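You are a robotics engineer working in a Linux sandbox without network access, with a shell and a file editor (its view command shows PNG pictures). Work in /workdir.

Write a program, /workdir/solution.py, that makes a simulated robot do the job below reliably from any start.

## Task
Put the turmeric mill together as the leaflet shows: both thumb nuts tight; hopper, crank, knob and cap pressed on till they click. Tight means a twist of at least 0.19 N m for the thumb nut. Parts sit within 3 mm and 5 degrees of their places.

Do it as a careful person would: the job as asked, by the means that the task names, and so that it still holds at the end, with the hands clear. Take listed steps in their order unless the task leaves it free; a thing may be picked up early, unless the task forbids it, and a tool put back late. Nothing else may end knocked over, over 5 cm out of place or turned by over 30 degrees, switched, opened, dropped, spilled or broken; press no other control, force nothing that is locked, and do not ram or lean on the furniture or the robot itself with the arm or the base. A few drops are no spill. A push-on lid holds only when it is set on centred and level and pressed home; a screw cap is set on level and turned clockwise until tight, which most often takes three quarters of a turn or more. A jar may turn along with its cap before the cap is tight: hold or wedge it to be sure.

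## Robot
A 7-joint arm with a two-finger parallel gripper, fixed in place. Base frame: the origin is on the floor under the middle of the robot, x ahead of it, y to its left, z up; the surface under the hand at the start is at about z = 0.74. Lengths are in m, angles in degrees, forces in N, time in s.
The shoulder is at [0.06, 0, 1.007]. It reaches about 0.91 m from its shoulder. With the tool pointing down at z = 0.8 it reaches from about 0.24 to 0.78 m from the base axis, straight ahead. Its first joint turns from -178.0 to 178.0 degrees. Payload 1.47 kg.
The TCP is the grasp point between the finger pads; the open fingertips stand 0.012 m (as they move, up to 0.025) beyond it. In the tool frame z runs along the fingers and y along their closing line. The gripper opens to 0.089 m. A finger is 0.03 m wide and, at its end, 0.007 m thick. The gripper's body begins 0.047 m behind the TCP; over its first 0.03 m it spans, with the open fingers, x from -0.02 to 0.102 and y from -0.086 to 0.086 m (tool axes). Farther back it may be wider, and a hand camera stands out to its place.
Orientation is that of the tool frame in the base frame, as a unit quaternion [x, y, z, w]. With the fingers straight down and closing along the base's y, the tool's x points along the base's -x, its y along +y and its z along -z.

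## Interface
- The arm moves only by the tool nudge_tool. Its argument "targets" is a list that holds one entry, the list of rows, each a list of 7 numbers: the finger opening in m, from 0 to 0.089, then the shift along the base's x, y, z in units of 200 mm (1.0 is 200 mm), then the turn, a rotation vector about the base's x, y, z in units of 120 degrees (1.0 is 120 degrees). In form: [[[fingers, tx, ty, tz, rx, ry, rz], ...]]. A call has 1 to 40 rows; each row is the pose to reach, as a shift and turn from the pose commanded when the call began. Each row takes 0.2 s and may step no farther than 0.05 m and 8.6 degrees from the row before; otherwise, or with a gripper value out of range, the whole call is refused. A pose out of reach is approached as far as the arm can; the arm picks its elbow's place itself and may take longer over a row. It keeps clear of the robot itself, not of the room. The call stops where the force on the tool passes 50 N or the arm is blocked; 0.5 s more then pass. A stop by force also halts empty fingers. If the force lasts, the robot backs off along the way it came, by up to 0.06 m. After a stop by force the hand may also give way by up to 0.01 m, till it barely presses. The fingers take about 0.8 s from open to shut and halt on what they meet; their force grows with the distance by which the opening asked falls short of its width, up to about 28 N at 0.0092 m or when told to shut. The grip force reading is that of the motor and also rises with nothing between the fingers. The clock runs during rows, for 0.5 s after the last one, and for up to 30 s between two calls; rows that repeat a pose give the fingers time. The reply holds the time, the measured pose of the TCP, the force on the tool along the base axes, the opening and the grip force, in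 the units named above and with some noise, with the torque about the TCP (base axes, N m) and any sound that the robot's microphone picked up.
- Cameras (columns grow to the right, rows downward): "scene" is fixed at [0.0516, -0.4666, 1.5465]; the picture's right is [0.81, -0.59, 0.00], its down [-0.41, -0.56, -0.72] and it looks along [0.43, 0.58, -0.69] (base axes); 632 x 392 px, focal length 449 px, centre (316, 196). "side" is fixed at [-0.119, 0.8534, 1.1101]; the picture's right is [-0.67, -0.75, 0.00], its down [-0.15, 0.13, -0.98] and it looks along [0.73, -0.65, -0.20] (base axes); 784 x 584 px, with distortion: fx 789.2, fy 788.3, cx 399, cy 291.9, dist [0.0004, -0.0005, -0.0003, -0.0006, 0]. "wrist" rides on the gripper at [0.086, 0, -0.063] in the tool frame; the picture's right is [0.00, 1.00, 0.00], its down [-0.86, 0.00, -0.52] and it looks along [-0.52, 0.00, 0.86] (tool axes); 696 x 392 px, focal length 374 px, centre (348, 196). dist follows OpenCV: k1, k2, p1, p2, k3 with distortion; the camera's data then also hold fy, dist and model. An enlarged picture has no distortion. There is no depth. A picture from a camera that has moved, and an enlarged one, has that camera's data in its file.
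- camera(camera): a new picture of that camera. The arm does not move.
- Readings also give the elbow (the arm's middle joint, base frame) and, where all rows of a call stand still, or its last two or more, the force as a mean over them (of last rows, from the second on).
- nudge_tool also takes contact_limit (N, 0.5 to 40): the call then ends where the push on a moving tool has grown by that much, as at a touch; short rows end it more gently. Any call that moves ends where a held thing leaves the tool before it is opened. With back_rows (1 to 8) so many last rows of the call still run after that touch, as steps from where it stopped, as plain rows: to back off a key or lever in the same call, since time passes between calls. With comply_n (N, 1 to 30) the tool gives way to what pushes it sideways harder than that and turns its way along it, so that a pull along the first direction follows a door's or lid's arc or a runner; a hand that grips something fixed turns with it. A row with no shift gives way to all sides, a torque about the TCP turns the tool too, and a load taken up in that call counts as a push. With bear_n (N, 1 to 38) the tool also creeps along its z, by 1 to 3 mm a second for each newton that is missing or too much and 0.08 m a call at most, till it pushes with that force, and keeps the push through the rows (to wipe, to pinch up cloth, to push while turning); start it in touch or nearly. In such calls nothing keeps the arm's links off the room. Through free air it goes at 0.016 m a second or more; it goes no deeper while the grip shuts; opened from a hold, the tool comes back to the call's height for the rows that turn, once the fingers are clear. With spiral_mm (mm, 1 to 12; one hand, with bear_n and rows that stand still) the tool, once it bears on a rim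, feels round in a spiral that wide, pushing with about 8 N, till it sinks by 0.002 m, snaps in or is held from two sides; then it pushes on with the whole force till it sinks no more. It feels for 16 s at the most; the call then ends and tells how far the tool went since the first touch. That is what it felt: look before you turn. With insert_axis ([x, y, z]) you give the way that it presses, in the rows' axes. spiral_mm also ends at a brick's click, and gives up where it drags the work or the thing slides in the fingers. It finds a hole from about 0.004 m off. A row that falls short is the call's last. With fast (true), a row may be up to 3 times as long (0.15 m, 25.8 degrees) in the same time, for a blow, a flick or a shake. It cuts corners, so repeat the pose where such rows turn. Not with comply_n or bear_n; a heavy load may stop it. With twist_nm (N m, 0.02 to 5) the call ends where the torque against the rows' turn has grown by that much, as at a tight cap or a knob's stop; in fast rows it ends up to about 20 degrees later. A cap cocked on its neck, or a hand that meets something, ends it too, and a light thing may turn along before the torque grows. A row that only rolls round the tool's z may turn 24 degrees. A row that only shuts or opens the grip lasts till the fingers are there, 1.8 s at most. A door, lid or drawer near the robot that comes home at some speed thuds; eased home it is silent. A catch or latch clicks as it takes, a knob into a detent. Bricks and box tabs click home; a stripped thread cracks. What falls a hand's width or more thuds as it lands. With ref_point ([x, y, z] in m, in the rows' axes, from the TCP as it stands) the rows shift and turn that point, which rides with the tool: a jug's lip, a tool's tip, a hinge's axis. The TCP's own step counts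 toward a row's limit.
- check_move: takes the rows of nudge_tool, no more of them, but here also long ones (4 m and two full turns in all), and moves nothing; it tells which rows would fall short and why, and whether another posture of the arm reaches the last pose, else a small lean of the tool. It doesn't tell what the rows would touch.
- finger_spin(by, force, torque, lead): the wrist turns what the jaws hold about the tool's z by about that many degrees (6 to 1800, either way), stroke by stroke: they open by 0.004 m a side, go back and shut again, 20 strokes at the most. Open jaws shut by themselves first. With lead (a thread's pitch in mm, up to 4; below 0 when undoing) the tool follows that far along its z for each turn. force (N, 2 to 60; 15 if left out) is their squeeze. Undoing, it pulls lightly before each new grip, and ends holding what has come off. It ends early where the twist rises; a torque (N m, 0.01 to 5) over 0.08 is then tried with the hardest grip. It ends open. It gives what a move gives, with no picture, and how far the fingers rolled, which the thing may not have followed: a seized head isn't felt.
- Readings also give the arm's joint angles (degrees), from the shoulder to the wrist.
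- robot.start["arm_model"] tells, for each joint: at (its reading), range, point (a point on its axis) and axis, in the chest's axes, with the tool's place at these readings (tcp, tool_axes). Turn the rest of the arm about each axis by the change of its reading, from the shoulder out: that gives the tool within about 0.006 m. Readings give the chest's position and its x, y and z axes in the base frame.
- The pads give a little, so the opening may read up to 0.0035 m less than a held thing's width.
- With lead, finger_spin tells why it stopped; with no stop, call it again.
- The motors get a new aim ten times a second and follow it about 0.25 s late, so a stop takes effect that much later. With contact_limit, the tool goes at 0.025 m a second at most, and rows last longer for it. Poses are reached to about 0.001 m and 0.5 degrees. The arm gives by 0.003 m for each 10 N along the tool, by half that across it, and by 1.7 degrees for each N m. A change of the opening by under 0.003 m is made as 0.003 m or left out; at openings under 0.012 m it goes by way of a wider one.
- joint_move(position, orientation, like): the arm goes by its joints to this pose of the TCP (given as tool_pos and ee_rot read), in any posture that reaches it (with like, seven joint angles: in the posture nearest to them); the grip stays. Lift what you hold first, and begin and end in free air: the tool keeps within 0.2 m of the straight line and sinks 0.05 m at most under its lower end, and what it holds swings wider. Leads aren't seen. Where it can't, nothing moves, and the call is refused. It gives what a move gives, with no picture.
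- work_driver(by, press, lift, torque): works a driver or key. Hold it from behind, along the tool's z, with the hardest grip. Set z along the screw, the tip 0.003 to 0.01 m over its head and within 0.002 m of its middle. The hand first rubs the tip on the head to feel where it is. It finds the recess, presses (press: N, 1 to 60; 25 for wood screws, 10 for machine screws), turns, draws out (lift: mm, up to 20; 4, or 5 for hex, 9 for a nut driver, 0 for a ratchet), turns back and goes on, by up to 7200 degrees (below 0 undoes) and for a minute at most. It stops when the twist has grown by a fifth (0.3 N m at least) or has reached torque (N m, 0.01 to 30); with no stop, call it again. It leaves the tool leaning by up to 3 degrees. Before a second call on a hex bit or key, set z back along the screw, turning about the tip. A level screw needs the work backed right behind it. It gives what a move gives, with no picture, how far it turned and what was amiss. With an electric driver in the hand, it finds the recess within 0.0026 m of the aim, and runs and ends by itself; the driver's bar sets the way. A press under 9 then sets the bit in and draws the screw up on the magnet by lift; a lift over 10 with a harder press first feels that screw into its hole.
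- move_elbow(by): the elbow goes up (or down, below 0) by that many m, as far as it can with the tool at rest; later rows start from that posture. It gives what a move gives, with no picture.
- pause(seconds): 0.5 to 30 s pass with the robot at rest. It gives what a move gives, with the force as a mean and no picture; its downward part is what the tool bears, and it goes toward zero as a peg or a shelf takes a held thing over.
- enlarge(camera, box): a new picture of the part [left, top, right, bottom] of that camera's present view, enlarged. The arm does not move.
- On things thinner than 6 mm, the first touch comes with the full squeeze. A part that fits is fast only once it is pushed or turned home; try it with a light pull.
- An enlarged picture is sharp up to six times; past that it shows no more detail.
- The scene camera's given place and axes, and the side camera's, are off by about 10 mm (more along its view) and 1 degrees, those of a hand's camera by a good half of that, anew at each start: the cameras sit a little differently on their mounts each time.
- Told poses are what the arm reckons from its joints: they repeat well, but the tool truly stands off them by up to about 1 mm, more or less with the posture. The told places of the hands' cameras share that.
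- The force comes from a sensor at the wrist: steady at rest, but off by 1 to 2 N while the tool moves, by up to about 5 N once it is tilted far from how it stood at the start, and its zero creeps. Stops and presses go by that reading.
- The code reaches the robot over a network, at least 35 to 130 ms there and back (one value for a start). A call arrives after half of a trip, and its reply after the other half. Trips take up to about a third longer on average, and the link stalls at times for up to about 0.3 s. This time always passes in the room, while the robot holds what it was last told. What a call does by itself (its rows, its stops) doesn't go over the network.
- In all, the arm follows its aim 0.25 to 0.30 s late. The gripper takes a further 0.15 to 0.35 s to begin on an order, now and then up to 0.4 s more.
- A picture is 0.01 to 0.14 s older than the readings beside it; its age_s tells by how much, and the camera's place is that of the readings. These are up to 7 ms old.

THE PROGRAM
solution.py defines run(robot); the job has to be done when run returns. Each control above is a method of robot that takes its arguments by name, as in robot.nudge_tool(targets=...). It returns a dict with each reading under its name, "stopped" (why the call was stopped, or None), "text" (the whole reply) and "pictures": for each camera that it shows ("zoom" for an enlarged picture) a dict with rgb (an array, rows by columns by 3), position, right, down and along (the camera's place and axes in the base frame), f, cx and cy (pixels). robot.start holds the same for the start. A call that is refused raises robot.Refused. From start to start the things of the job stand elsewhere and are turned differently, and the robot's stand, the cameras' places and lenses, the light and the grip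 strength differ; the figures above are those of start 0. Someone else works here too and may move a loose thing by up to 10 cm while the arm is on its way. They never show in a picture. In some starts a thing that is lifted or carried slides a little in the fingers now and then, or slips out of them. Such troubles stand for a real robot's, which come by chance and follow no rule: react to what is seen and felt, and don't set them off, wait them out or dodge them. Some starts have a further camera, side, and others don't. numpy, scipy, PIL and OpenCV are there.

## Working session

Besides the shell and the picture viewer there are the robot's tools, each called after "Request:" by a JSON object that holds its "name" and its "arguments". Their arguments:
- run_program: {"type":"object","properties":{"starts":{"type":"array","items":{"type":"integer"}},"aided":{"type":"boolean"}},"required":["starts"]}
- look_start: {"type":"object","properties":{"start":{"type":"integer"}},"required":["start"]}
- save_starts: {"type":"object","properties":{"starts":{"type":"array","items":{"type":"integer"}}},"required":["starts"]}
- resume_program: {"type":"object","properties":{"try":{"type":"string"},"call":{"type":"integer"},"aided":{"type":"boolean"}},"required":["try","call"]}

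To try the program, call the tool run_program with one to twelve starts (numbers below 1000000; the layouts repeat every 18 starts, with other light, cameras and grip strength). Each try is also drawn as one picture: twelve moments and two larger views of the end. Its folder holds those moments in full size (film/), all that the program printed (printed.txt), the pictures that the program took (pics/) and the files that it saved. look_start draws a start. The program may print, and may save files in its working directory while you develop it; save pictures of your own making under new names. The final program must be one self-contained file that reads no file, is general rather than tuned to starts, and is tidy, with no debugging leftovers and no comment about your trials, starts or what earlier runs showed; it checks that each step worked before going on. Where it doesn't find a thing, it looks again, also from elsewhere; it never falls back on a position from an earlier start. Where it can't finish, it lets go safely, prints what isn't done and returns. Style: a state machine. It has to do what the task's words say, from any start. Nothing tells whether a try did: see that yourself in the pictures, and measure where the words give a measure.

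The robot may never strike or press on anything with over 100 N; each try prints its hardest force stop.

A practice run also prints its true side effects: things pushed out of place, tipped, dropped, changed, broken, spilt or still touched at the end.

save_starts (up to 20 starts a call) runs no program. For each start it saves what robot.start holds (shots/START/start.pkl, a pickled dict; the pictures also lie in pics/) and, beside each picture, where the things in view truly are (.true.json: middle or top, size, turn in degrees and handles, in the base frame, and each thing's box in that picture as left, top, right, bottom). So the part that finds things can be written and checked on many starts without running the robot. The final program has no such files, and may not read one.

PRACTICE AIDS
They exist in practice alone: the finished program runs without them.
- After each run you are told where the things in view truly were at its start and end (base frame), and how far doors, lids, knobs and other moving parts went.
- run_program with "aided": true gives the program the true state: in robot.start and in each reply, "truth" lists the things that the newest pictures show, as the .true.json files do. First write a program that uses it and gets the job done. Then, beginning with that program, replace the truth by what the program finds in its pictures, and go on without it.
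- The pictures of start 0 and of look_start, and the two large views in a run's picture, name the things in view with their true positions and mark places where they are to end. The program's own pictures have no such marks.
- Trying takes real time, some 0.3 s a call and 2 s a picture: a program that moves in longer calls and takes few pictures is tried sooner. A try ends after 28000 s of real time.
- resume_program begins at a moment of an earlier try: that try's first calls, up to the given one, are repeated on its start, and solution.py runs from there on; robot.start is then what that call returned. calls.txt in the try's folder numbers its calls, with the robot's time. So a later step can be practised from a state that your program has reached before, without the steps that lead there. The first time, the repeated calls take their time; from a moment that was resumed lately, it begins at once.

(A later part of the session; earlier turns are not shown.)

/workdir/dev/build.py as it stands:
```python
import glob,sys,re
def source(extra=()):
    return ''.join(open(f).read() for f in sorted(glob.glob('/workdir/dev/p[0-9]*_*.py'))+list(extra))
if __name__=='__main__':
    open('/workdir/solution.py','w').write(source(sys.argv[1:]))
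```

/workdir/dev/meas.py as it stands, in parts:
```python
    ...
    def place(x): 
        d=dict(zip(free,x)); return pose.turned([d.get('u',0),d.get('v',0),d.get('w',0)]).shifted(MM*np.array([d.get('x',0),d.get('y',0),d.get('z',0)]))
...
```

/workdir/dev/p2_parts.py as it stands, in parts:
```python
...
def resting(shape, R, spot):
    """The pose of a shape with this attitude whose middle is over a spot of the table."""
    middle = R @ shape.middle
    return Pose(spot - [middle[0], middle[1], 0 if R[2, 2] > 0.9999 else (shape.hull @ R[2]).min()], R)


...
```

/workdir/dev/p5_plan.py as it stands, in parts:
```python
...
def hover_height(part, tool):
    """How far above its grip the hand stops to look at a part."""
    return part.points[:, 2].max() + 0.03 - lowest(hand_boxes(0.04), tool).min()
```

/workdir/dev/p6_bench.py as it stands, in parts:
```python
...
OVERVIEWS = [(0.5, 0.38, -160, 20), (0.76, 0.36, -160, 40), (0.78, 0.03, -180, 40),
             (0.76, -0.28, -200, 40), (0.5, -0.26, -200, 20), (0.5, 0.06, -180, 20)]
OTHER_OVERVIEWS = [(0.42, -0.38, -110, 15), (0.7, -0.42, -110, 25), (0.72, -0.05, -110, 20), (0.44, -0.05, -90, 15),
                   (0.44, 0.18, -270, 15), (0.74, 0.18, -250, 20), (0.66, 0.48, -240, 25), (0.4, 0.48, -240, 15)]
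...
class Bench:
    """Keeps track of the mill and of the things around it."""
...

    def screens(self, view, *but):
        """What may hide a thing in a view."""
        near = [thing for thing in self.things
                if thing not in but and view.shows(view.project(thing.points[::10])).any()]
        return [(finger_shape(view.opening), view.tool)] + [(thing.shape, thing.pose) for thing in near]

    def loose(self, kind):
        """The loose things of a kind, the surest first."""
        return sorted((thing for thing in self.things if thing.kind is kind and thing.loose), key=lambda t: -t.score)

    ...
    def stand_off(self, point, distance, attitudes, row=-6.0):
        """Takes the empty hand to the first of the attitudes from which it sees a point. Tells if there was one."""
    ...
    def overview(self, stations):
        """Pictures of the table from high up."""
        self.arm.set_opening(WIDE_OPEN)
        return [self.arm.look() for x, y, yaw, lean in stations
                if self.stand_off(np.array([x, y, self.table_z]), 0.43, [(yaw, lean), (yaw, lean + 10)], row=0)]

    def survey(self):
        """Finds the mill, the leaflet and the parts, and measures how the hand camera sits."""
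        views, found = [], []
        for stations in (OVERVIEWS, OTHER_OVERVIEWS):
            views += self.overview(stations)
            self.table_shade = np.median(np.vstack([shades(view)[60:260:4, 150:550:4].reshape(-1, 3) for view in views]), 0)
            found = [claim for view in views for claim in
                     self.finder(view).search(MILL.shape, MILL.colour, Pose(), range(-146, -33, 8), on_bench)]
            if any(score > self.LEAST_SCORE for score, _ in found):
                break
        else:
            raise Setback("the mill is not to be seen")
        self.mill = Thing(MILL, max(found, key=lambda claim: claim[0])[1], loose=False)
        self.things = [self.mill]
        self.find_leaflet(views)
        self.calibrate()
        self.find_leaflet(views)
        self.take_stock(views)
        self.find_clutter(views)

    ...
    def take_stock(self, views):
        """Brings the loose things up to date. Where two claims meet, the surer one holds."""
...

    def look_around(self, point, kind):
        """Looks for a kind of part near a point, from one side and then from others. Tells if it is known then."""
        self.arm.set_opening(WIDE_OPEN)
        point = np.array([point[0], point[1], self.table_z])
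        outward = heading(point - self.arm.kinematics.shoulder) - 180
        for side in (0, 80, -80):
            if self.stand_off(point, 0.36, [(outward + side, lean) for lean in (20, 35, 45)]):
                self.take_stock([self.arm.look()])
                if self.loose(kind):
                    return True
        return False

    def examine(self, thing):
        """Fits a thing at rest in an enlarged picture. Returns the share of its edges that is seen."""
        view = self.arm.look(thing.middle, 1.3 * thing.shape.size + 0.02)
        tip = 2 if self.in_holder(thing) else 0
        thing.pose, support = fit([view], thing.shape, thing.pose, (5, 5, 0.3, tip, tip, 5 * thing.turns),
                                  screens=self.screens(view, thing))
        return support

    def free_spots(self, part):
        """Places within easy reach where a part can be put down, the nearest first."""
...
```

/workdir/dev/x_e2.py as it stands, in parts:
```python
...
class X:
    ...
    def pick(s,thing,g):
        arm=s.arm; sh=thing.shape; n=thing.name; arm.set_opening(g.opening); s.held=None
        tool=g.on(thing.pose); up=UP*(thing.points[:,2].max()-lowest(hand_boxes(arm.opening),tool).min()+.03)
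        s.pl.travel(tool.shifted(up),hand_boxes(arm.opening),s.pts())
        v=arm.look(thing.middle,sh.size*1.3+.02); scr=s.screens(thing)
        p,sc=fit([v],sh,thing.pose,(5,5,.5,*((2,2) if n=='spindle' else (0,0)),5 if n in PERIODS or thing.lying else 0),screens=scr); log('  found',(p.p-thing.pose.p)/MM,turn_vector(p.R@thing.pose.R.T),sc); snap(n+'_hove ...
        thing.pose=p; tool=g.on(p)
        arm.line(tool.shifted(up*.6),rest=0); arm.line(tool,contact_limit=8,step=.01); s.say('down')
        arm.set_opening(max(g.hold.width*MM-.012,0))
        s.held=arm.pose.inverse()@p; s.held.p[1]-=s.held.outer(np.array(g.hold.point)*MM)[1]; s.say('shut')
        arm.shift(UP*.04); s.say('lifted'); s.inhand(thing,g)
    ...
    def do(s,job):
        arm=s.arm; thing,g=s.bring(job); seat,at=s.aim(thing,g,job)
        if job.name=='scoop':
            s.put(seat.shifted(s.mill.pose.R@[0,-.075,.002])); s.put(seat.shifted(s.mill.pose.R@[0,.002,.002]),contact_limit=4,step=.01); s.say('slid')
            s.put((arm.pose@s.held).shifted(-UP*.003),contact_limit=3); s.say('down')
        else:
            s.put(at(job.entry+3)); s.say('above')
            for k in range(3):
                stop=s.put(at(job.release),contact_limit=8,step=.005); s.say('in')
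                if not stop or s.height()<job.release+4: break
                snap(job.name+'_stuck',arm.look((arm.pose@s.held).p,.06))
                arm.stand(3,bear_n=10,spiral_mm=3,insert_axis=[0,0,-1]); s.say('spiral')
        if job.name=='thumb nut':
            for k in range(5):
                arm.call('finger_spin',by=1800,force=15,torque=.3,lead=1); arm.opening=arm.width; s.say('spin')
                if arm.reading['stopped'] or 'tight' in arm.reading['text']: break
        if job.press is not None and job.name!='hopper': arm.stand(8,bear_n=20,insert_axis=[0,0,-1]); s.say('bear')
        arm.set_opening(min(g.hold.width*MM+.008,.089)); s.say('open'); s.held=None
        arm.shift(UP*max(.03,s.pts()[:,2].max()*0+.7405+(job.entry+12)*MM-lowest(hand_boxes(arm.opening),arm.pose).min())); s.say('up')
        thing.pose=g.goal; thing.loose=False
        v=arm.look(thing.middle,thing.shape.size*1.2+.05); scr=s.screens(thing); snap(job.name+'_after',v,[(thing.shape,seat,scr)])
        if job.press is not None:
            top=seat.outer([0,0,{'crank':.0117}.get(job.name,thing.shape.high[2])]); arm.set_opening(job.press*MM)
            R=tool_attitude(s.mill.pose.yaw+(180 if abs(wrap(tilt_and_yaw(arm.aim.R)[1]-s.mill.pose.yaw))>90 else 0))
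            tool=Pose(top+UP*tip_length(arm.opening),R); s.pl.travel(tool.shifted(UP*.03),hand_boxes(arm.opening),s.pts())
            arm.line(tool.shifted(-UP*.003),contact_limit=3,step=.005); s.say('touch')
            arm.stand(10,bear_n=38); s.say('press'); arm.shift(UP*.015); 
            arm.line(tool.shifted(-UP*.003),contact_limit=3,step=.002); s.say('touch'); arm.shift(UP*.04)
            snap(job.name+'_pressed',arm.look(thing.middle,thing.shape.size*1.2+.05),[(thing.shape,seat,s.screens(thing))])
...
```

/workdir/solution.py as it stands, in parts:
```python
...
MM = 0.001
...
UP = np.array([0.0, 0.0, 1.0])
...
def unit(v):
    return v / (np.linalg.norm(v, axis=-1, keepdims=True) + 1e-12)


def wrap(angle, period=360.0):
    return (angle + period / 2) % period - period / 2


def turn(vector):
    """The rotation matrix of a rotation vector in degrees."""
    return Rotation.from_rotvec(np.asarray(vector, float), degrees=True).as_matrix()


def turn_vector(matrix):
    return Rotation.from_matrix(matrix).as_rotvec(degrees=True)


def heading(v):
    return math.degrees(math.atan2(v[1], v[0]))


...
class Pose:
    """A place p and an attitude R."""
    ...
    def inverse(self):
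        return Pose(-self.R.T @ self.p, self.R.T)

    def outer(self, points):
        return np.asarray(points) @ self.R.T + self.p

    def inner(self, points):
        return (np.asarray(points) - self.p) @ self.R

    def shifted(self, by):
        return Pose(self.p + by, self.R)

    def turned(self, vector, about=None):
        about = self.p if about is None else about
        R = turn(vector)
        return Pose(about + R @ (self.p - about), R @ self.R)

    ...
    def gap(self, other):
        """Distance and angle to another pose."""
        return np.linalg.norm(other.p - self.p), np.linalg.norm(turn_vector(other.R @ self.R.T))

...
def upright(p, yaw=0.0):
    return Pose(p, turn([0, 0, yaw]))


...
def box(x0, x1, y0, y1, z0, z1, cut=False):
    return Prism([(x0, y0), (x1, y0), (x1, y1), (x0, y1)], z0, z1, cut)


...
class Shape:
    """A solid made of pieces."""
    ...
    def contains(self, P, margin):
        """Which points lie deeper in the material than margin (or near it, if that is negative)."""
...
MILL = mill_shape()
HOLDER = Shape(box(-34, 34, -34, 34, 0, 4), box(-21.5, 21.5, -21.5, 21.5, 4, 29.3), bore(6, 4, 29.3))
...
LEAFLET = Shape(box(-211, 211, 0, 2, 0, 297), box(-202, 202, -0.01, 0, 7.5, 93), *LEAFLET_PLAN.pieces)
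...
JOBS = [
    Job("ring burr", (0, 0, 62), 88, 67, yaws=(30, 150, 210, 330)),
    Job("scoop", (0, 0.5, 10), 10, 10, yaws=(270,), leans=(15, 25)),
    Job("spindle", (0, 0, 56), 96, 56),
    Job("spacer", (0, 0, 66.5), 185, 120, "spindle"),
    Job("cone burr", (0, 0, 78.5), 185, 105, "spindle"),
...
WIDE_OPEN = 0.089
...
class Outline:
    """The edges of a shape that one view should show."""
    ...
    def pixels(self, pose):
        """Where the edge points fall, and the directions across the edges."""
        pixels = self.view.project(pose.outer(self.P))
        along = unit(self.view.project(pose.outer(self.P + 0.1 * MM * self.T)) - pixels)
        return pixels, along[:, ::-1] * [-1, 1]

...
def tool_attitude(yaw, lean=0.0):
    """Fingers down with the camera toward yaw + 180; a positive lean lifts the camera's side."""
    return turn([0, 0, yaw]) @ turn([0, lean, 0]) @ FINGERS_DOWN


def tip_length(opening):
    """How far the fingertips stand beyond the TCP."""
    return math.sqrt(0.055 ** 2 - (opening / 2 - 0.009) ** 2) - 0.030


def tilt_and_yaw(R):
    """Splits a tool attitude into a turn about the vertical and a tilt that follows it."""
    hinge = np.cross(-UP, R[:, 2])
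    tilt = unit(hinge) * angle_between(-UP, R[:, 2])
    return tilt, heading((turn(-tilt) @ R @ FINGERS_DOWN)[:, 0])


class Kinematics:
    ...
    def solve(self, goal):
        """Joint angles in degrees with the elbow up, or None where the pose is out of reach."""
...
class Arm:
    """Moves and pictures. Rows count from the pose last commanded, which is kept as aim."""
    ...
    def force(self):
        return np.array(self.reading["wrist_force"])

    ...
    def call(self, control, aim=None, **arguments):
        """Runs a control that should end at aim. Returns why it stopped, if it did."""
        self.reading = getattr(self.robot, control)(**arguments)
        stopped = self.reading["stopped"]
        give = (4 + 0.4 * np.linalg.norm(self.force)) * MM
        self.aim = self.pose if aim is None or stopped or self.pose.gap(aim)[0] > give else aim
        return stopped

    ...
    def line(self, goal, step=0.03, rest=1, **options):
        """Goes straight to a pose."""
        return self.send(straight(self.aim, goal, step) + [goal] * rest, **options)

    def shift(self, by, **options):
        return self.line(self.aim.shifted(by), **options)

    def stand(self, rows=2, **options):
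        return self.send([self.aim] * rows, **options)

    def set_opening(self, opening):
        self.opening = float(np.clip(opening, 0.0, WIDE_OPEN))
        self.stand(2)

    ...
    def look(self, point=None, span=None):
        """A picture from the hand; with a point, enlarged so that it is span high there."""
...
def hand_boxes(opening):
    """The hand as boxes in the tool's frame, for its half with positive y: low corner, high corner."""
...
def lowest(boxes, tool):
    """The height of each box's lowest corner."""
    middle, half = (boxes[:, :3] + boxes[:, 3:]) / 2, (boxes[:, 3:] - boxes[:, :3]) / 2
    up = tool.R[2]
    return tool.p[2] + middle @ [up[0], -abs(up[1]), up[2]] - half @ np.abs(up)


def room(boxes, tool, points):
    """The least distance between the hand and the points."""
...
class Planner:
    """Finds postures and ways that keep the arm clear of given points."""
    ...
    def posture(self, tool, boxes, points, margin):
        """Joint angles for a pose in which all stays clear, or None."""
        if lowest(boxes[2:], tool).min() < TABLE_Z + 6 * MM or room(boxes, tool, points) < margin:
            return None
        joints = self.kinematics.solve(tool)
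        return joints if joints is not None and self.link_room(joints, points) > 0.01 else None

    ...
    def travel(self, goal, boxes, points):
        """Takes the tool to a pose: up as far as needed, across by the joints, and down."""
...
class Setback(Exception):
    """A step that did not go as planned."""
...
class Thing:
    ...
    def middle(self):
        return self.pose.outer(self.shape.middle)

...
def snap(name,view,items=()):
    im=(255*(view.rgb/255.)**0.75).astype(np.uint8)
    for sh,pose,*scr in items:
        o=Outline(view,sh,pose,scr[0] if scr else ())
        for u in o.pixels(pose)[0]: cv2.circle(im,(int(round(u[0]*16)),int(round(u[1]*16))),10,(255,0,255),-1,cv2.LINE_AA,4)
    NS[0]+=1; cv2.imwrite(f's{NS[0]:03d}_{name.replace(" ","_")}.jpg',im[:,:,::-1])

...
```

```bash
cd /workdir && cat > dev/p7_hand.py <<'E'


# ---------------------------------------------------------------- the part in the hand

class Hand:
    """Takes one part at a time, and knows how it sits between the fingers."""

    def __init__(self, arm, planner, bench):
        self.arm, self.planner, self.bench = arm, planner, bench
        self.part = self.grip = self.grasp = None

    @property
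    def pose(self):
        return self.arm.pose @ self.grasp

    @property
    def holds(self):
        return self.part is not None and self.arm.width > self.arm.opening + 2.5 * MM

    def check(self):
        if not self.holds:
            raise Setback(f"the {self.part.kind.name} slipped out of the fingers")

    def take(self, part, grip):
        """Comes down on a part from above it, grips it and lifts it."""
        arm, tool = self.arm, part.pose @ grip.tool
        arm.line(tool.shifted(UP * (hover_height(part, tool) - 0.018)), rest=0)
        arm.line(tool, step=0.01, contact_limit=5)
        if arm.pose.gap(tool)[0] > 2.5 * MM:
            raise Setback(f"the fingers met something beside the {part.kind.name}")
        arm.set_opening(grip.width - 12 * MM)
        if abs(arm.width - grip.width) > 3.5 * MM:
            arm.set_opening(grip.opening)
            self.bench.things.remove(part)
            raise Setback(f"what the fingers met is not as wide as the {part.kind.name}")
        self.part, self.grip, self.grasp = part, grip, grip.tool.inverse()
        self.bench.things.remove(part)
        arm.shift(0.04 * UP, step=0.015)
        self.check()

    def regard(self):
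        """Measures how the part sits in the fingers, where it may have slid. Returns the share of its edges seen."""
        shape, point = self.part.shape, self.grip.point
        view = self.arm.look(self.pose.outer(shape.middle), 1.3 * shape.size + 0.02)
        screens = self.bench.screens(view)
        axes = view.tool.R @ tool_attitude(0, self.grip.lean).T
        swivel = 3 if self.part.kind is CRANK else 0.1

        def fitted(pose, pitch):
            return fit([view], shape, pose, (2, 0.5, 2, 0.1, pitch, swivel), screens=screens, pivot=point, axes=axes)

        before = view.tool @ self.grasp
        pose, support = fitted(before, 0.3)
        if support < 0.75:
            slid = [fitted(before.turned(pitch * axes[:, 1], before.outer(point)).shifted(-sag * MM * UP), 4)
                    for sag in (-4, 0, 4, 8) for pitch in (-7, 0, 7)]
            pose, support = max([(pose, support + 0.05), *slid], key=lambda result: result[1])
        self.grasp = view.tool.inverse() @ pose
        return support

    def carry(self, pose):
        """Brings the part to a pose through free air."""
        Q = self.grasp.outer(self.part.shape.hull)
        load = np.r_[Q[:, 0].min(), 0, Q[:, 2].min(), Q[:, 0].max(), np.abs(Q[:, 1]).max(), Q[:, 2].max()]
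        self.planner.travel(pose @ self.grasp.inverse(), np.vstack([hand_boxes(self.arm.width), load]), self.bench.points())
        self.check()

    def move(self, pose, **options):
        """Moves the part straight to a pose. Returns why it stopped, if it did."""
        stopped = self.arm.line(pose @ self.grasp.inverse(), **options)
        self.check()
        return stopped

    def let_go(self, rise):
        """Opens a little and rises. The part is noted where it was left."""
        part, part.pose = self.part, self.pose
        self.arm.set_opening(self.grip.width + 8 * MM)
        self.bench.things.append(part)
        self.part = None
        self.arm.shift(rise * UP, step=0.02)
E
cat > dev/p8_job.py <<'E'


# ---------------------------------------------------------------- the job

@dataclass
class Move:
    """A part, how to take it and where to bring it: to its seat, or to a spot on the table."""
    part: Thing
    grip: Grip
    goal: Pose
    to_seat: bool


class Assembly:
    """The state machine. Each state is a method that returns the next one; a setback leads to recover."""

    MOST_SETBACKS = 8
    MOST_APPROACHES = 16
    TIGHT = 0.3

    def __init__(self, robot):
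        self.robot = robot
        self.arm = Arm(robot)
        self.planner = Planner(self.arm)
        self.bench = Bench(self.arm, self.planner)
        self.hand = Hand(self.arm, self.planner, self.bench)
        self.todo = list(JOBS)
        self.move = None
        self.missed = None
        self.trouble = None
        self.setbacks = self.approaches = 0

    def run(self):
        state = self.survey
        while state:
            try:
                state = state()
            except (Setback, self.robot.Refused) as trouble:
                self.trouble = str(trouble)
                self.setbacks += 1
                state = self.recover if self.setbacks <= self.MOST_SETBACKS else self.give_up

    @property
    def job(self):
        return self.todo[0]

    def at_height(self, pose, z):
        """The pose moved straight up or down, till its foot is z mm over the table."""
        return pose.shifted(UP * (self.bench.table_z + z * MM - pose.p[2]))

    def height(self, pose):
        return (pose.p[2] - self.bench.table_z) / MM

    def needed(self, kind):
        return sum(job.kind is kind for job in self.todo)

    # ------------------------------------------------------------ finding a part

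    def survey(self):
        self.bench.survey()
        self.missed = None
        return self.choose

    def choose(self):
        """Settles what to pick up next."""
        if not self.todo:
            return self.inspect
        parts = self.bench.loose(self.job.kind)
        if not parts:
            return self.search
        blockers = self.in_lane() if self.job.kind is SCOOP else []
        if blockers:
            self.move = self.move_aside(blockers[0])
        else:
            self.move = self.move_to_seat(parts[0]) or self.move_nearer(parts[0]) or self.make_room(parts[0])
        if self.move is None:
            raise Setback(f"there is no way to take the {self.job.kind.name}")
        return self.pick

    def search(self):
        """Looks for a missing part: where it was last, then all over the table, from two sets of places."""
        bench = self.bench
        kind, point = self.missed or (self.job.kind, None)
        self.missed = None
        for views in bench.searches(point):
            bench.take_stock(views)
            if sum(thing.score > 0.38 for thing in bench.loose(kind)) >= self.needed(kind):
                return self.choose
            bench.fallen.add(kind)
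        if not bench.loose(self.job.kind):
            self.setbacks += 3
            raise Setback(f"the {self.job.kind.name} is nowhere to be seen")
        return self.choose

    # ------------------------------------------------------------ planning a move

    def in_lane(self):
        """The parts that lie where the scoop is slid in."""
        lane = Shape(box(-34, 34, -165, 0, 7, 80))
        return [thing for thing in self.bench.things if thing.loose and thing.kind.holds and thing.kind is not SCOOP
                and lane.contains(self.bench.mill.pose.inner(thing.points), 0).any()]

    def move_to_seat(self, part, but=None):
        """A move that takes a part straight to its seat, or None."""
        job, mill = self.job, self.bench.mill
        if part.tilt > 20:
            return None
        for grip in self.planner.grips(part, job.kind.holds[:1], job.leans, self.bench.obstacles(but or part)):
            points, moves = self.bench.points(but or part), []
            for yaw in job.yaws:
                if job.kind.period and abs(wrap(yaw - grip.spin, job.kind.period)) > 1:
                    continue
                seat = mill.pose @ upright(np.array(job.seat) * MM, yaw - grip.spin)
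                tool = self.at_height(seat, job.release) @ grip.tool
                boxes = hand_boxes(grip.width + 8 * MM)
                others = self.bench.points(but or part, *self.bench.on_axis(seat))
                joints = self.planner.posture(tool, boxes, points, -3 * MM)
                above = self.arm.kinematics.solve(self.at_height(seat, job.entry + 30) @ grip.tool)
                if joints is not None and above is not None and room(boxes, tool, others) > -1 * MM:
                    moves.append((abs(joints[6]) + 5 * len(moves), len(moves), Move(part, grip, seat, True)))
            if moves:
                return min(moves)[2]
        return None

    def set_downs(self, part, tilts):
        """Yields moves that put a part on a free spot of the table, tilted by one of these angles."""
        spots, points = self.bench.free_spots(part), self.bench.points(part)
        grips = self.planner.grips(part, part.kind.holds, range(-35, 60, 5) if part.tilt > 20 else range(0, 51, 10),
                                   self.bench.obstacles(part))
        for tilt, grip in itertools.product(tilts, grips):
            axis = tool_attitude(0, grip.lean) @ grip.tool.R[2]
            now = math.degrees(math.atan2(axis[0], axis[2]))
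            leans = {grip.lean} if tilt is None else {grip.lean + wrap(side * tilt - now) for side in (-1, 1)}
            for lean, spot, yaw in itertools.product(leans, spots, (-180, -140, -220, -100, -260, -60, -300)):
                if -50 < lean < 60 and (tilt is None or abs(axis[1]) < 0.3):
                    goal = resting(part.shape, tool_attitude(yaw, lean) @ grip.tool.R.T, spot)
                    strain = self.planner.strain(goal @ grip.tool, grip.opening, points, 0.06)
                    if strain is not None and strain < 3:
                        yield Move(part, grip, goal, False)

    def move_aside(self, part):
        return next(self.set_downs(part, [None]), None)

    def move_nearer(self, part, depth=2, but=None):
        """A move by way of the table after which the part can be taken to its seat, or None."""
        lower = sorted(tilt for tilt in {0, *part.kind.tilts} if tilt < part.tilt - 20)
        for tilt in (*lower, None):
            for move in itertools.islice(self.set_downs(part, [tilt]), 14):
                after = part.at(move.goal)
                if self.move_to_seat(after, but or part) or (depth and after.tilt > 20 and self.move_nearer(after, depth - 1, but or part)):
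                    return move
        return None

    def make_room(self, part):
        """A move that takes away the neighbour that is most in the way, or None."""
        near = [thing for thing in self.bench.things if thing.loose and thing.kind.holds and thing is not part]
        for thing in sorted(near, key=lambda thing: np.linalg.norm(thing.middle - part.middle))[:3]:
            move = self.move_aside(thing)
            if move:
                return move
        return None

    # ------------------------------------------------------------ moving a part

    def pick(self):
        """Goes over the part, looks again, and takes it if all is as planned."""
        arm, bench, part, grip = self.arm, self.bench, self.move.part, self.move.grip
        self.approaches += 1
        if self.approaches > self.MOST_APPROACHES:
            self.trouble = f"the {self.job.kind.name} could not be brought to its place"
            return self.give_up
        planned = part.pose @ grip.tool
        rise = hover_height(part, planned)
        arm.set_opening(grip.opening)
        self.planner.travel(planned.shifted(rise * UP), hand_boxes(arm.opening), bench.points())
        bench.take_stock([arm.look()])
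        if part in bench.things and bench.examine(part) < 0.4:
            bench.things.remove(part)
        if part not in bench.things:
            self.missed = part.kind, part.middle
            return self.search
        tool = part.pose @ grip.tool
        if self.planner.strain(tool, grip.opening, bench.obstacles(part), rise) is None:
            return self.choose
        self.hand.take(part, grip)
        if not self.move.to_seat:
            return self.set_down
        return self.slide_in if part.kind is SCOOP else self.lower_in

    def set_down(self):
        hand, goal = self.hand, self.move.goal
        hand.carry(goal.shifted(0.015 * UP))
        hand.regard()
        hand.move(goal.shifted(-1.5 * MM * UP), step=0.005, contact_limit=2)
        part = hand.part
        hand.let_go(0.02 + np.ptp(part.at(goal).points[:, 2]))
        part.pose = goal
        return self.choose

    def sight(self):
        """Measures the part in the hand and what it goes onto. Returns its pose for each height on its way in."""
        arm, bench, hand, job = self.arm, self.bench, self.hand, self.job
        hand.regard()
        view = arm.look()
        load = [(hand.part.shape, hand.pose)]
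        mill, support = fit([view], MILL.shape, bench.mill.pose, (1, 1, 0.5, 0, 0, 0.2), (2, 1.2, 0.7),
                            bench.screens(view, bench.mill) + load)
        error = mill @ bench.mill.pose.inverse() if support > 0.4 else Pose()
        seat = error @ self.move.goal
        if job.mate:
            mate = bench.fitted(job.mate)
            top = np.array([PIN_X, 0, 24.2] if job.mate is CRANK else [0, 0, 129]) * MM
            view = arm.look(mate.pose.outer(top) - 0.01 * UP, 0.06)
            sway = 0 if job.mate is CRANK or self.needed(BUSH) == 0 else 2
            pose, support = fit([view], mate.shape, error @ mate.pose, (0.3, 0.3, 0.5, sway, sway, 3 * mate.turns),
                                (6, 4, 3, 2, 1.2, 0.7, 0.5) if sway or mate.turns else (1, 0.7, 0.5),
                                bench.screens(view, mate) + load, pivot=5 * MM * UP)
            if support > 0.45:
                tip = pose.outer(top)
                R = turn(np.degrees(np.cross(UP, pose.axis))) @ seat.R
                return lambda z: Pose(tip + pose.axis * (mill.p[2] + z * MM - tip[2]), R)
        return lambda z: seat.shifted((z - job.seat[2]) * MM * UP)

    def lower_in(self):
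        """Lowers the part onto or into its mate, feeling round where it catches."""
        hand, job = self.hand, self.job
        hand.carry(self.at_height(self.move.goal, job.entry + 14))
        for _ in range(3):
            way = self.sight()
            hand.move(way(job.entry + 3))
            for feel in (True, True, False):
                stopped = hand.move(way(job.release), step=0.005, contact_limit=6)
                if not stopped or self.height(hand.pose) < job.release + 2.5:
                    hand.regard()
                    if self.height(hand.pose) < job.release + 2.5:
                        return self.tighten if job.kind is THUMB_NUT else self.release
                    break
                if feel:
                    self.arm.stand(3, bear_n=9, spiral_mm=2.5, insert_axis=[0, 0, -1])
                    hand.check()
                    aside = (hand.pose.p - way(self.height(hand.pose)).p) * [1, 1, 0]
                    way = lambda z, way=way, aside=aside: way(z).shifted(aside)
            hand.move(self.at_height(hand.pose, job.entry + 14), step=0.01)
        raise Setback(f"the {job.kind.name} does not go in")

    def slide_in(self):
        """Slides the scoop between its rails, up to the stop; it feels to both sides for the gap."""
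        hand, job = self.hand, self.job
        ahead, right = self.bench.mill.pose.R[:, 1], self.bench.mill.pose.R[:, 0]
        hand.carry(self.move.goal.shifted(-0.076 * ahead + 0.012 * UP))
        seat = self.sight()(job.seat[2] + 2)
        for aside in (0, 1, -1, 2, -2, 3, -3, 4, -4):
            hand.move(seat.shifted(-0.075 * ahead + 0.8 * MM * aside * right), step=0.005)
            hand.move(seat.shifted(-0.06 * ahead + 0.8 * MM * aside * right), step=0.003, contact_limit=3)
            if np.dot(seat.p - hand.pose.p, ahead) < 0.065:
                hand.move(seat.shifted(2 * MM * ahead + 0.8 * MM * aside * right), step=0.005, contact_limit=6)
                break
        if np.dot(seat.p - hand.pose.p, ahead) > 2 * MM:
            hand.move(hand.pose.shifted(ahead * (np.dot(seat.p - hand.pose.p, ahead) - 0.076)), step=0.01)
            raise Setback("the scoop does not slide in")
        self.arm.shift(-0.5 * MM * ahead - 2.5 * MM * UP, step=0.002, contact_limit=3)
        return self.release

    def tighten(self):
        """Turns the nut down its thread till it is tight on the bridge."""
        for _ in range(6):
            stopped = self.arm.call("finger_spin", by=1800, force=15, torque=self.TIGHT, lead=1)
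            self.arm.opening = self.arm.width
            if stopped:
                break
        if "twist" not in (stopped or "") or self.height(self.hand.pose) > self.job.seat[2] + 2.5:
            raise Setback("the thumb nut is not tight on the bridge")
        return self.release

    def release(self):
        hand, job, part = self.hand, self.job, self.hand.part
        tips = lowest(hand_boxes(self.arm.width), self.arm.pose).min()
        hand.let_go(max(self.bench.table_z + (job.entry + 12) * MM - tips, 0.03))
        part.pose, part.loose = self.move.goal, False
        return self.check

    # ------------------------------------------------------------ checking and pressing

    def check(self):
        """Looks whether the part sits in its place."""
        job, part = self.job, self.move.part
        pose, support = self.bench.measure(part, 15 if job.kind in (SPACER, CONE_BURR) else 0)
        return self.press if job.press is not None else self.tick_off

    def press(self):
        """Presses the part home with the fingertips, till it clicks."""
        arm, job, part = self.arm, self.job, self.move.part
        arm.set_opening(job.press * MM)
        boxes, points = hand_boxes(arm.opening), self.bench.points()
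        top = self.at_height(part.pose, job.top).p
        yaw = min((self.bench.mill.pose.yaw + side for side in (0, 180)), key=lambda yaw: abs(wrap(yaw - tilt_and_yaw(arm.aim.R)[1])))
        tool = Pose(top + tip_length(arm.opening) * UP, tool_attitude(yaw))
        self.planner.travel(tool.shifted(0.025 * UP), boxes, points)
        arm.line(tool.shifted(-2 * MM * UP), step=0.004, contact_limit=3)
        touch, arm.sounds = arm.aim, ""
        way = 0.37 * unit((arm.kinematics.shoulder - top) * [1, 1, 0]) - UP
        for depth in range(6, 43, 4):
            arm.line(touch.shifted(depth * MM * way), step=0.002)
            if clicked(arm.sounds) or arm.force[2] > 40 or arm.reading["stopped"]:
                break
        arm.line(touch, step=0.006, rest=0)
        arm.line(tool.shifted(0.03 * UP))
        if not clicked(arm.sounds):
            raise Setback(f"the {job.kind.name} did not click")
        return self.tick_off

    def tick_off(self):
        kind = self.todo.pop(0).kind
        self.setbacks = self.approaches = 0
        self.move = None
        if not self.needed(kind):
            self.bench.wanted.discard(kind)
        return self.choose

    def inspect(self):
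        for thing in self.bench.things:
            if thing.kind in (CRANK, KNOB, CAP) and not thing.loose:
                self.bench.measure(thing, 0)
        return None

    # ------------------------------------------------------------ when something goes wrong

    def recover(self):
        arm, hand, bench = self.arm, self.hand, self.bench
        if bench.mill is None or bench.mill.score < 0.4:
            return self.survey
        if self.move and not self.move.part.loose:
            return self.give_up
        if hand.holds:
            return self.give_up
        if hand.part:
            bench.fallen.add(hand.part.kind)
            self.missed, hand.part = (hand.part.kind, hand.pose.p), None
        arm.shift(0.04 * UP)
        return self.search if self.missed else self.choose

    def give_up(self):
        print(f"Stopped: {self.trouble}. Not done: {', '.join(job.kind.name for job in self.todo)}.")
        return None


def clicked(sounds):
    return "snap" in sounds or "click" in sounds


def run(robot):
    Assembly(robot).run()
E
python3 - <<'E'
s=open('/workdir/dev/p6_bench.py').read()
a=s.index('    def look_around'); b=s.index('    def examine')
s=s[:a]+'''    def searches(self, point):
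        """Yields ever more views: those at hand, of the table about a point from three sides, and of all of it."""
        if point is not None:
            yield []
            self.arm.set_opening(WIDE_OPEN)
            point = np.array([point[0], point[1], self.table_z])
            outward = heading(point - self.arm.kinematics.shoulder) - 180
            for side in (0, 80, -80):
                if self.stand_off(point, 0.36, [(outward + side, lean) for lean in (20, 35, 45)]):
                    yield [self.arm.look()]
        yield self.overview(OVERVIEWS)
        yield self.overview(OTHER_OVERVIEWS)

    def measure(self, part, lean):
        """Looks at a part on the mill. Returns where it is and the share of its edges that is seen."""
        yaws = sorted((self.mill.pose.yaw + side for side in (0, 180)),
                      key=lambda yaw: abs(wrap(yaw - tilt_and_yaw(self.arm.aim.R)[1])))
        if not any(self.stand_off(part.middle, distance, [(yaw, lean) for yaw in yaws]) for distance in (0.2, 0.26, 0.33)):
            raise Setback(f"the {part.kind.name} cannot be looked at")
        view = self.arm.look(part.middle, 1.2 * part.shape.size + 0.03)
        screens = self.screens(view, part)
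        slack = (3, 3, 1, 0, 0, 2) if part.kind is SCOOP else (0.3, 0.3, 2, 0.5, 0.5, 3 * part.turns)
        return max((fit([view], part.shape, part.pose.shifted(rise * MM * UP), slack, screens=screens, pivot=np.zeros(3))
                    for rise in (0, 4, 8)), key=lambda result: result[1])

'''+s[b:]
s=s.replace('''    def screens(self''','''    def obstacles(self, part):
        """What the fingers have to keep clear of when they take a part."""
        return self.points(part)

    def on_axis(self, seat):
        return []

    def screens(self''')
open('/workdir/dev/p6_bench.py','w').write(s)
E
cat > dev/x_dev.py <<'E'

import pickle,time,traceback
np.set_printoptions(suppress=True,linewidth=200)
def log(*a):
    s=' '.join(str(np.round(x,2)) if isinstance(x,(np.ndarray,float,np.floating)) else str(x) for x in a); open('log.txt','a').write(s+'\n')
def dump(v): return dict(rgb=v.rgb,position=v.told.p,right=v.told.R[:,0],down=v.told.R[:,1],along=v.told.R[:,2],f=v.f,cx=v.centre[0]+.5,cy=v.centre[1]+.5)
NS=[0]; A=[None]; LAST={}; NCALL=[0]
def snap(name,view,items=()):
    im=(255*(view.rgb/255.)**0.75).astype(np.uint8)
    for sh,pose,*scr in items:
        o=Outline(view,sh,pose,scr[0] if scr else ())
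        for u in o.pixels(pose)[0]: cv2.circle(im,(int(round(u[0]*16)),int(round(u[1]*16))),10,(255,0,255),-1,cv2.LINE_AA,4)
    NS[0]+=1; cv2.imwrite(f's{NS[0]:03d}_{name.replace(" ","_")}.jpg',im[:,:,::-1]); return f's{NS[0]:03d}'
def wrapm(cls,name,after=None,before=None):
    f=getattr(cls,name)
    def g(self,*a,**k):
        c=before(self,*a,**k) if before else None
        r=f(self,*a,**k)
        if after: after(self,r,c,*a,**k)
        return r
    g.__name__=name; setattr(cls,name,g)
def where():
    a=A[0]; p=(a.hand.pose.p if a.hand.part else a.arm.pose.outer([0,0,tip_length(a.arm.width)]))
    return ((a.bench.mill.pose.inner(p) if a.bench.mill else p)/MM).round(1)
def _look(s,v,c,*a,**k):
    LAST['view']=v; NCALL[0]+=1
    LAST.setdefault('views',[]).append((NCALL[0],v.told.p,v.told.R,v.f,v.centre,v.opening))
wrapm(Arm,'look',_look)
def _call(s,r,c,control,aim=None,**k):
    NCALL[0]+=1; x=s.reading; opts={n:v for n,v in k.items() if n in('contact_limit','bear_n','spiral_mm')}
    extra={n:v for n,v in x.items() if n in('heard','fingers rolled')}
    if r or extra or opts or np.linalg.norm(s.force)>4: log('   #%d'%NCALL[0],control[:6],*opts.values(),'t',x['time_s'],where(),'F',s.force,'w',round(s.width*1000,1),(r or '')[:60],extra or '')
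wrapm(Arm,'call',_call)
for n in 'survey choose search pick set_down lower_in slide_in tighten release check press tick_off inspect recover give_up'.split():
    def _b(s,n=n):
        if n=='recover' or n=='give_up':
            log('!!',n,s.trouble,'#%d'%NCALL[0],s.arm.reading['time_s'],where()); print('!',int(s.arm.reading['time_s']),s.job.kind.name if s.todo else '',s.trouble[:70])
        elif n not in('choose','tick_off','release','check'): log(' ' if n!='pick' else '==',n,s.move.part.kind.name if s.move else '','#%d'%NCALL[0],'t',s.arm.reading['time_s'],*((s.move.part.pose.p.round(3).tolist(),'tilt',round(s.move.part.tilt),'lean',s.move.grip.lean,'cost',s.move.grip.cost,'seat' if s.move.to_seat else s.move.goal.p) if n=='pick' else ()))
        if n in('choose',): savestate(s)
    wrapm(Assembly,n,before=_b)
KINDS={k.name:k for k in [MILL,LEAFLET,HOLDER]+[j.kind for j in JOBS]}
def savestate(s):
    b=s.bench; a=s.arm
    LAST.setdefault('states',{})[NCALL[0]]=dict(things=[(t.kind.name,t.pose.p,t.pose.R,t.score,t.loose) for t in b.things],z=b.table_z,shade=b.table_shade,clutter=b.clutter,fallen=[k.name for k in b.fallen],todo=len(s.todo),mount=(a.mount.p,a.mount.R),offset=np.median(a.offsets,0),aim=(a.aim.p,a.aim.R),opening=a.opening)
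def _cal(s,r,c): log('mount',s.arm.mount.p/MM,turn_vector(s.arm.mount.R),'mill',s.mill.pose.p/MM,s.mill.pose.yaw,s.mill.score)
wrapm(Bench,'calibrate',_cal)
def _stock(s,r,c,views):
    new=[t for t in s.things if t not in c]; gone=[t for t in c if t not in s.things]
    f=lambda T:' '.join(f'{t.kind.name[:9]}({t.middle[0]:.2f},{t.middle[1]:.2f}{",T%d"%round(t.tilt) if t.tilt>20 else ""}){t.score:.2f}' for t in T)
    if new or gone: log('  stock +',f(new),'-',f(gone),snap('stock',views[-1],[(t.shape,t.pose) for t in s.things if t.loose]) if views else '')
wrapm(Bench,'take_stock',_stock,lambda s,v:list(s.things))
wrapm(Bench,'find_clutter',lambda s,r,c,v:log('clutter',len(s.clutter),'near',int((s.clutter[:,1]>-.4).sum()),'leaflet',[(t.pose.p.round(3),round(t.score,2)) for t in s.things if t.kind is LEAFLET]))
wrapm(Bench,'examine',lambda s,r,c,t:log('  found',(t.pose.p-c.p)/MM,turn_vector(t.pose.R@c.R.T).round(1),r,snap(t.kind.name+'_hover',LAST['view'],[(t.shape,t.pose,s.screens(LAST['view'],t))])),lambda s,t:t.pose)
wrapm(Hand,'regard',lambda s,r,c:log('  inhand',(s.grasp.outer(s.grip.point)-c.outer(s.grip.point))/MM,turn_vector(s.grasp.R@c.R.T).round(1),r,where(),snap(s.part.kind.name+'_hand',LAST['view'],[(s.part.shape,LAST['view'].tool@s.grasp,s.bench.screens(LAST['view']))])),lambda s:s.grasp)
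wrapm(Bench,'measure',lambda s,r,c,t,*a:log('  measure',t.kind.name,s.mill.pose.R.T@(r[0].p-t.pose.p)/MM,turn_vector(r[0].R@t.pose.R.T).round(1),r[1],snap(t.kind.name+'_seat',LAST['view'],[(t.shape,r[0],s.screens(LAST['view'],t))])))
_fit=fit
def fit(views,shape,pose,*a,**k):
    r=_fit(views,shape,pose,*a,**k)
    if LAST.get('sight') is not None and shape is not A[0].hand.part.shape: LAST['sight'].append((views[0],shape,r,a[2]))
    return r
def _sight(s,way,c):
    L=LAST.pop('sight'); log('  sight',s.bench.mill.pose.inner(way(s.job.entry).p)/MM,[round(r[1],2) for _,_,r,_ in L],snap(s.job.kind.name+'_sight',L[-1][0],[(L[-1][1],L[-1][2][0],L[-1][3])]))
wrapm(Assembly,'sight',_sight,lambda s:LAST.update(sight=[]))
RESUME=None
def run(robot):
    A[0]=s=Assembly(robot) if not RESUME else resumed(robot); t=time.process_time()
    try: s.run()
    except Exception: log(traceback.format_exc()); print(traceback.format_exc()[-300:])
    log('END t',s.arm.reading['time_s'],'cpu',time.process_time()-t,'todo',len(s.todo))
    pickle.dump(dict(states=LAST.get('states'),views=LAST.get('views')),open('state.pkl','wb'))
E
python3 dev/build.py dev/x_dev.py && python3 -c "import solution" && wc -l solution.py
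```

```text
1803 solution.py
```

Request:
{"name": "run_program", "arguments": {"starts": [0]}}

```text
start 0: the program ran to its end; ended at 376 s after 253 calls; force stops 0; side effects: none; picture: runs/017_start0/film.png
truly, at the start (base frame, m): catch scoop middle [0.491, 0.313, 0.757], turned 116.0 degrees; six-sided ring burr middle [0.75, 0.221, 0.757], turned 54.0 degrees; mill spindle middle [0.64, 0.37, 0.808], turned -66.0 degrees; brass spacer middle [0.593, 0.512, 0.746], turned -42.0 degrees; cone burr middle [0.622, 0.242, 0.753], turned 93.0 degrees; feed auger middle [0.483, 0.004, 0.75], turned 173.0 degrees; bearing bridge middle [0.388, -0.062, 0.745], turned 84.0 degrees; flanged bush middle [0.431, -0.23, 0.749], turned 44.0 degrees; fineness ring middle [0.58, -0.215, 0.745], turned 170.0 degrees; brass hopper middle [0.799, 0.068, 0.762], turned 54.0 degrees; thumb nut middle [0.707, 0.135, 0.747], turned -96.0 degrees; thumb nut middle [0.569, -0.069, 0.747], turned 69.0 degrees; mill crank middle [0.496, 0.154, 0.752], turned -82.0 degrees; crank knob middle [0.553, 0.019, 0.753], turned -95.0 degrees; red spindle cap middle [0.714, -0.131, 0.747], turned 6.0 degrees
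truly, at the end (base frame, m): catch scoop middle [0.598, 0.125, 0.767], turned -90.0 degrees; six-sided ring burr middle [0.618, 0.125, 0.819], turned 89.0 degrees; mill spindle middle [0.618, 0.125, 0.86], turned -10.0 degrees; brass spacer middle [0.618, 0.125, 0.814], turned 137.0 degrees; cone burr middle [0.618, 0.124, 0.833], turned -118.0 degrees; feed auger middle [0.618, 0.125, 0.857], turned -101.0 degrees; bearing bridge middle [0.388, -0.062, 0.745], turned 84.0 degrees; flanged bush middle [0.431, -0.23, 0.749], turned 44.0 degrees; fineness ring middle [0.58, -0.215, 0.745], turned 170.0 degrees; brass hopper middle [0.618, 0.125, 0.843], turned 135.0 degrees; thumb nut middle [0.707, 0.135, 0.747], turned -96.0 degrees; thumb nut middle [0.569, -0.069, 0.747], turned 69.0 degrees; mill crank middle [0.328, 0.269, 0.752], turned -180.0 degrees; crank knob middle [0.553, 0.019, 0.753], turned -95.0 degrees; red spindle cap middle [0.714, -0.131, 0.747], turned 6.0 degrees; spindle holder middle [0.64, 0.37, 0.755], turned -66.0 degrees
! 208 spacer the arm was stopped on its way (the held thing left the tool; the comm
! 376 hopper the hopper did not click
! 376 hopper the hopper did not click
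Stopped: the hopper did not click. Not done: hopper, bridge, bush, thumb nut, thumb nut, fineness ring, crank, cap, knob.
```

```bash
cd /workdir && cut -c1-420 runs/017_start0/log.txt
```

```text
  survey  #0 t 0.0
mount [ 0.42 -2.11  9.15] [-0.77  0.72  0.3 ] mill [618.87 124.29 740.65] -90.01 0.67
  stock + bridge(0.39,-0.06)0.92 bush(0.43,-0.23)0.86 hopper(0.80,0.07)0.86 ring burr(0.75,0.22)0.84 fineness (0.58,-0.22)0.78 thumb nut(0.57,-0.07)0.77 spindle h(0.64,0.37)0.77 knob(0.55,0.02,T90)0.77 thumb nut(0.71,0.14)0.76 cone burr(0.62,0.24)0.76 cap(0.71,-0.13)0.73 crank(0.50,0.15)0.69 scoop(0.49,0.31)0.65 spacer(0.59,0.51)0.64 auger(0.48,0.00)0.62 thumb nut(0.61,-0.47)0.48 bush(0.54,-0.41)0.46 fineness (0.53,-
clutter 449 near 348 leaflet [(array([0.817, 0.364, 0.743]), 0.75)]
== pick ring burr #37 t 48.5 [0.751, 0.22, 0.741] tilt 0 lean 10 cost 1.45 seat
  found [-0.03  0.02 -0.13] [ 0.   0.  -0.2] 0.94 s002
   #44 nudge_ 5 t 74.8 [-97.2 134.7  26.6] F [-0.2 -0.4  0.3] w 52.0  
  lower_in ring burr #46 t 77.8
  inhand [-0.1  -0.09  0.07] [ 0. -0. -0.] 0.89 [  0.    0.  101.6] s003
  sight [-0.44  0.22 88.27] [0.71] s004
   #53 nudge_ 6 t 86.8 [-0.4  0.4 66.5] F [ 0.4  0.1 -1.9] w 36.0  
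  inhand [-0.11  0.06  0.1 ] [ 0. -0. -0.] 0.92 [-0.3  0.4 66.4] s005
  measure ring burr [-0.16 -0.06 -0.23] [-0.2 -0.  -0.5] 0.92 s006
== pick crank #60 t 93.3 [0.492, 0.185, 0.741] tilt 0 lean 0 cost 0.9 [0.36 0.27 0.74]
  found [-0.09 -0.02 -0.06] [0. 0. 0.] 0.67 s007
   #68 nudge_ 5 t 104.0 [ -61.8 -127.     2.8] F [-0.5  0.2  0.1] w 37.6  
  set_down crank #70 t 107.1
  inhand [-1.2  -0.12  1.12] [-0.   0.   0.4] 0.71 [-144.2 -260.5   13.6] s008
   #75 nudge_ 2 t 114.6 [-144.2 -258.8   -1.2] F [-0.4 -0.1 -0.2] w 22.1 stopped in row 5: the force on the tool changed by as much a 
== pick scoop #77 t 117.5 [0.473, 0.303, 0.741] tilt 0 lean 15 cost 3.05 seat
  found [0.07 0.03 0.14] [ 0.  0. -0.] 0.52 s009
   #85 nudge_ 5 t 130.4 [-200.6 -101.8   16.3] F [-0.8 -0.1  0.2] w 30.1  
  slide_in scoop #87 t 133.4
  inhand [-0.39  0.02  3.55] [ 0.  -0.2  0. ] 0.53 [ -0.2 -75.   17.8] s010
  sight [-0.14  0.62  9.79] [0.91] s011
   #94 nudge_ 3 t 146.5 [ -0.2 -59.6  11.4] F [-0.6 -0.3 -0.9] w 14.1  
   #95 nudge_ 6 t 149.9 [-0.8  0.2 10.4] F [-4.8  0.   0.6] w 14.1  
   #96 nudge_ 3 t 151.3 [-0.7  0.4  8.7] F [-0.8  0.3 -0.3] w 14.1 stopped in row 3: the force on the tool changed by as much a 
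  measure scoop [-1.03  0.27  3.76] [ 0.   0.  -0.2] 0.67 s012
== pick spindle #102 t 159.6 [0.642, 0.369, 0.745] tilt 0 lean 0 cost 0.42 seat
  found [-0.38  0.54 -0.  ] [ 0.1  0.1 -0. ] 0.75 s013
   #110 nudge_ 5 t 172.3 [-245.    22.2   90.1] F [-0.3  0.5  0.2] w 25.9  
  lower_in spindle #112 t 175.4
  inhand [ 0.31  0.07 -0.29] [ 0. -0. -0.] 0.84 [  0.1  -0.  109.9] s014
  sight [-0.44 -0.21 95.84] [0.74] s015
   #119 nudge_ 6 t 185.5 [-0.1  0.2 56.7] F [-0.6  0.   1.1] w 9.9  
  inhand [ 0.37 -0.17 -0.  ] [0. 0. 0.] 0.82 [-0.5 -0.  56.7] s016
  measure spindle [-0.02  0.08 -0.28] [-0.1 -0.   0. ] 0.83 s017
== pick spacer #126 t 191.5 [0.594, 0.512, 0.741] tilt 0 lean 10 cost 1.41 seat
  found [-0.02 -0.18 -0.06] [0. 0. 0.] 0.92 s018
   #133 nudge_ 5 t 200.6 [-389.7  -23.4    4.4] F [0.  0.4 0.1] w 31.7  
  lower_in spacer #135 t 203.8
   #137 joint_ t 208.2 [-118.4   23.7  224.8] F [ 1.  -3.2  0.8] w 3.5 the held thing left the tool; the commanded pose is now the  {'heard': 'thud'}
!! recover the arm was stopped on its way (the held thing left the tool; the commanded pose is now the measured one) #137 208.2 [-118.4   23.7  224.8]
  search spacer #138 t 209.5
  stock + spacer(0.64,0.26)0.68 -  s019
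== pick spacer #142 t 214.6 [0.644, 0.263, 0.741] tilt 0 lean 0 cost 1.39 seat
  found [-0.01  0.09 -0.11] [0. 0. 0.] 0.89 s020
   #149 nudge_ 5 t 226.2 [-139.    24.6    2.5] F [-0.4 -0.2  0.4] w 31.7  
  lower_in spacer #151 t 229.3
  inhand [-0.04 -0.04  0.35] [-0. -0.  0.] 0.81 [  0.3  -0.4 198.5] s021
  sight [ -0.32  -0.23 184.91] [0.75, 0.79] s022
   #159 nudge_ 6 t 239.8 [ -0.2  -0.3 119.7] F [-0.4  0.1  0. ] w 16.0  
  inhand [-0.28 -0.    0.28] [-0.  0.  0.] 0.89 [  0.1  -0.3 119.4] s023
  measure spacer [0.19 0.14 9.38] [ 0.  0. -0.] 0.94 s024
== pick cone burr #166 t 246.4 [0.623, 0.243, 0.741] tilt 0 lean 0 cost 1.65 seat
  found [ 0.12 -0.15 -0.16] [0. 0. 0.] 0.83 s025
   #173 nudge_ 5 t 259.3 [-117.     4.1   16.8] F [-0.4  0.1  0.2] w 32.0  
  lower_in cone burr #175 t 262.4
  inhand [-0.71 -0.03  0.12] [-0.  0.  0.] 0.89 [  0.8  -0.1 198.3] s026
  sight [ -0.39  -0.01 184.86] [0.75, 0.89] s027
   #183 nudge_ 6 t 275.7 [ -0.4   0.1 104.9] F [-0.5  0.  -0.2] w 14.7  
  inhand [ 0.34 -0.04 -0.42] [ 0. -0.  0.] 0.85 [ -0.7   0.  105.4] s028
  measure cone burr [ 0.13 -0.28  1.55] [-0.  -0.3  0. ] 0.92 s029
== pick auger #190 t 282.2 [0.485, 0.003, 0.741] tilt 0 lean 0 cost 0.4 seat
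  found [-0.07 -0.21  0.03] [0. 0. 0.] 0.66 s030
   #197 nudge_ 5 t 292.6 [ 120.8 -134.2    3.7] F [-0.7 -0.1  0.3] w 37.1  
  lower_in auger #199 t 295.7
  inhand [ 0.21 -0.24 -0.16] [ 0. -0. -0.] 0.76 [ -0.4  -0.4 198.8] s031
  sight [  0.18  -1.   184.8 ] [0.75, 0.88] s032
   #207 nudge_ 6 t 307.2 [ -0.3  -0.8 118.7] F [-0.7 -0.4  0. ] w 20.8  
  inhand [-0.15  0.    0.11] [ 0. -0. -0.] 0.76 [ -0.1  -0.8 118.6] s033
  measure auger [-0.12 -0.26  2.98] [-0.4 -0.1  0. ] 0.66 s034
== pick hopper #214 t 313.4 [0.8, 0.067, 0.741] tilt 0 lean 10 cost 1.44 seat
  found [-0.18  0.05 -0.41] [0. 0. 0.] 0.68 s035
   #221 nudge_ 5 t 325.1 [ 57.5 183.8  41.3] F [-0.4  0.2 -0.2] w 88.8  
  lower_in hopper #223 t 329.0
  inhand [-0.4  -0.02  0.89] [-0.  -0.2 -0. ] 0.72 [  0.1   0.5 198.3] s036
  sight [ -0.    -0.13 184.78] [0.71] s037
   #230 nudge_ 6 t 344.0 [ 0.4 -0.3 87.8] F [-0.2 -0.5 -0.8] w 73.9  
  inhand [-0.16 -0.    0.27] [-0. -0. -0.] 0.75 [ 0.5 -0.3 87.5] s038
  measure hopper [ 0.07 -0.2   0.16] [-0.1 -0.2 -0. ] 0.8 s039
  press hopper #236 t 350.0
   #241 nudge_ 3 t 357.0 [ -0.5   0.6 125.2] F [-0.4  0.   1. ] w 64.3 stopped in row 8: the force on the tool changed by as much a 
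   #242 nudge_ t 359.7 [ -0.5  -4.2 124.1] F [-13.7  -1.3  14.5] w 60.8  
   #243 nudge_ t 361.1 [  0.2  -2.4 118.1] F [-0.6  0.1  5. ] w 63.2  
   #244 nudge_ t 362.6 [  0.2  -2.5 118.1] F [-0.6 -0.1 10.1] w 63.7  
   #245 nudge_ t 364.0 [  0.1  -1.8 118. ] F [-0.8  0.3 15.4] w 63.2  
   #246 nudge_ t 365.5 [ -0.1  -1.8 118. ] F [-0.3 -0.2 20. ] w 63.7  
   #247 nudge_ t 366.9 [ -0.2  -2.  117.9] F [-0.4 -0.1 24.9] w 63.7  
   #248 nudge_ t 368.4 [  0.2  -2.  117.7] F [-1.1  0.5 29.8] w 63.2  
   #249 nudge_ t 369.8 [  0.   -2.  117.7] F [-0.5  0.  34. ] w 63.2  
   #250 nudge_ t 371.3 [ -0.   -2.  117.8] F [-0.9  0.  39. ] w 63.7  
   #251 nudge_ t 372.7 [  0.1  -1.4 117.6] F [-1.4  0.2 44.1] w 63.2  
!! recover the hopper did not click #253 376.0 [ -0.   -0.3 154.1]
!! give_up the hopper did not click #253 376.0 [ -0.   -0.3 154.1]
END t 376.0 cpu 45.75 todo 9
```

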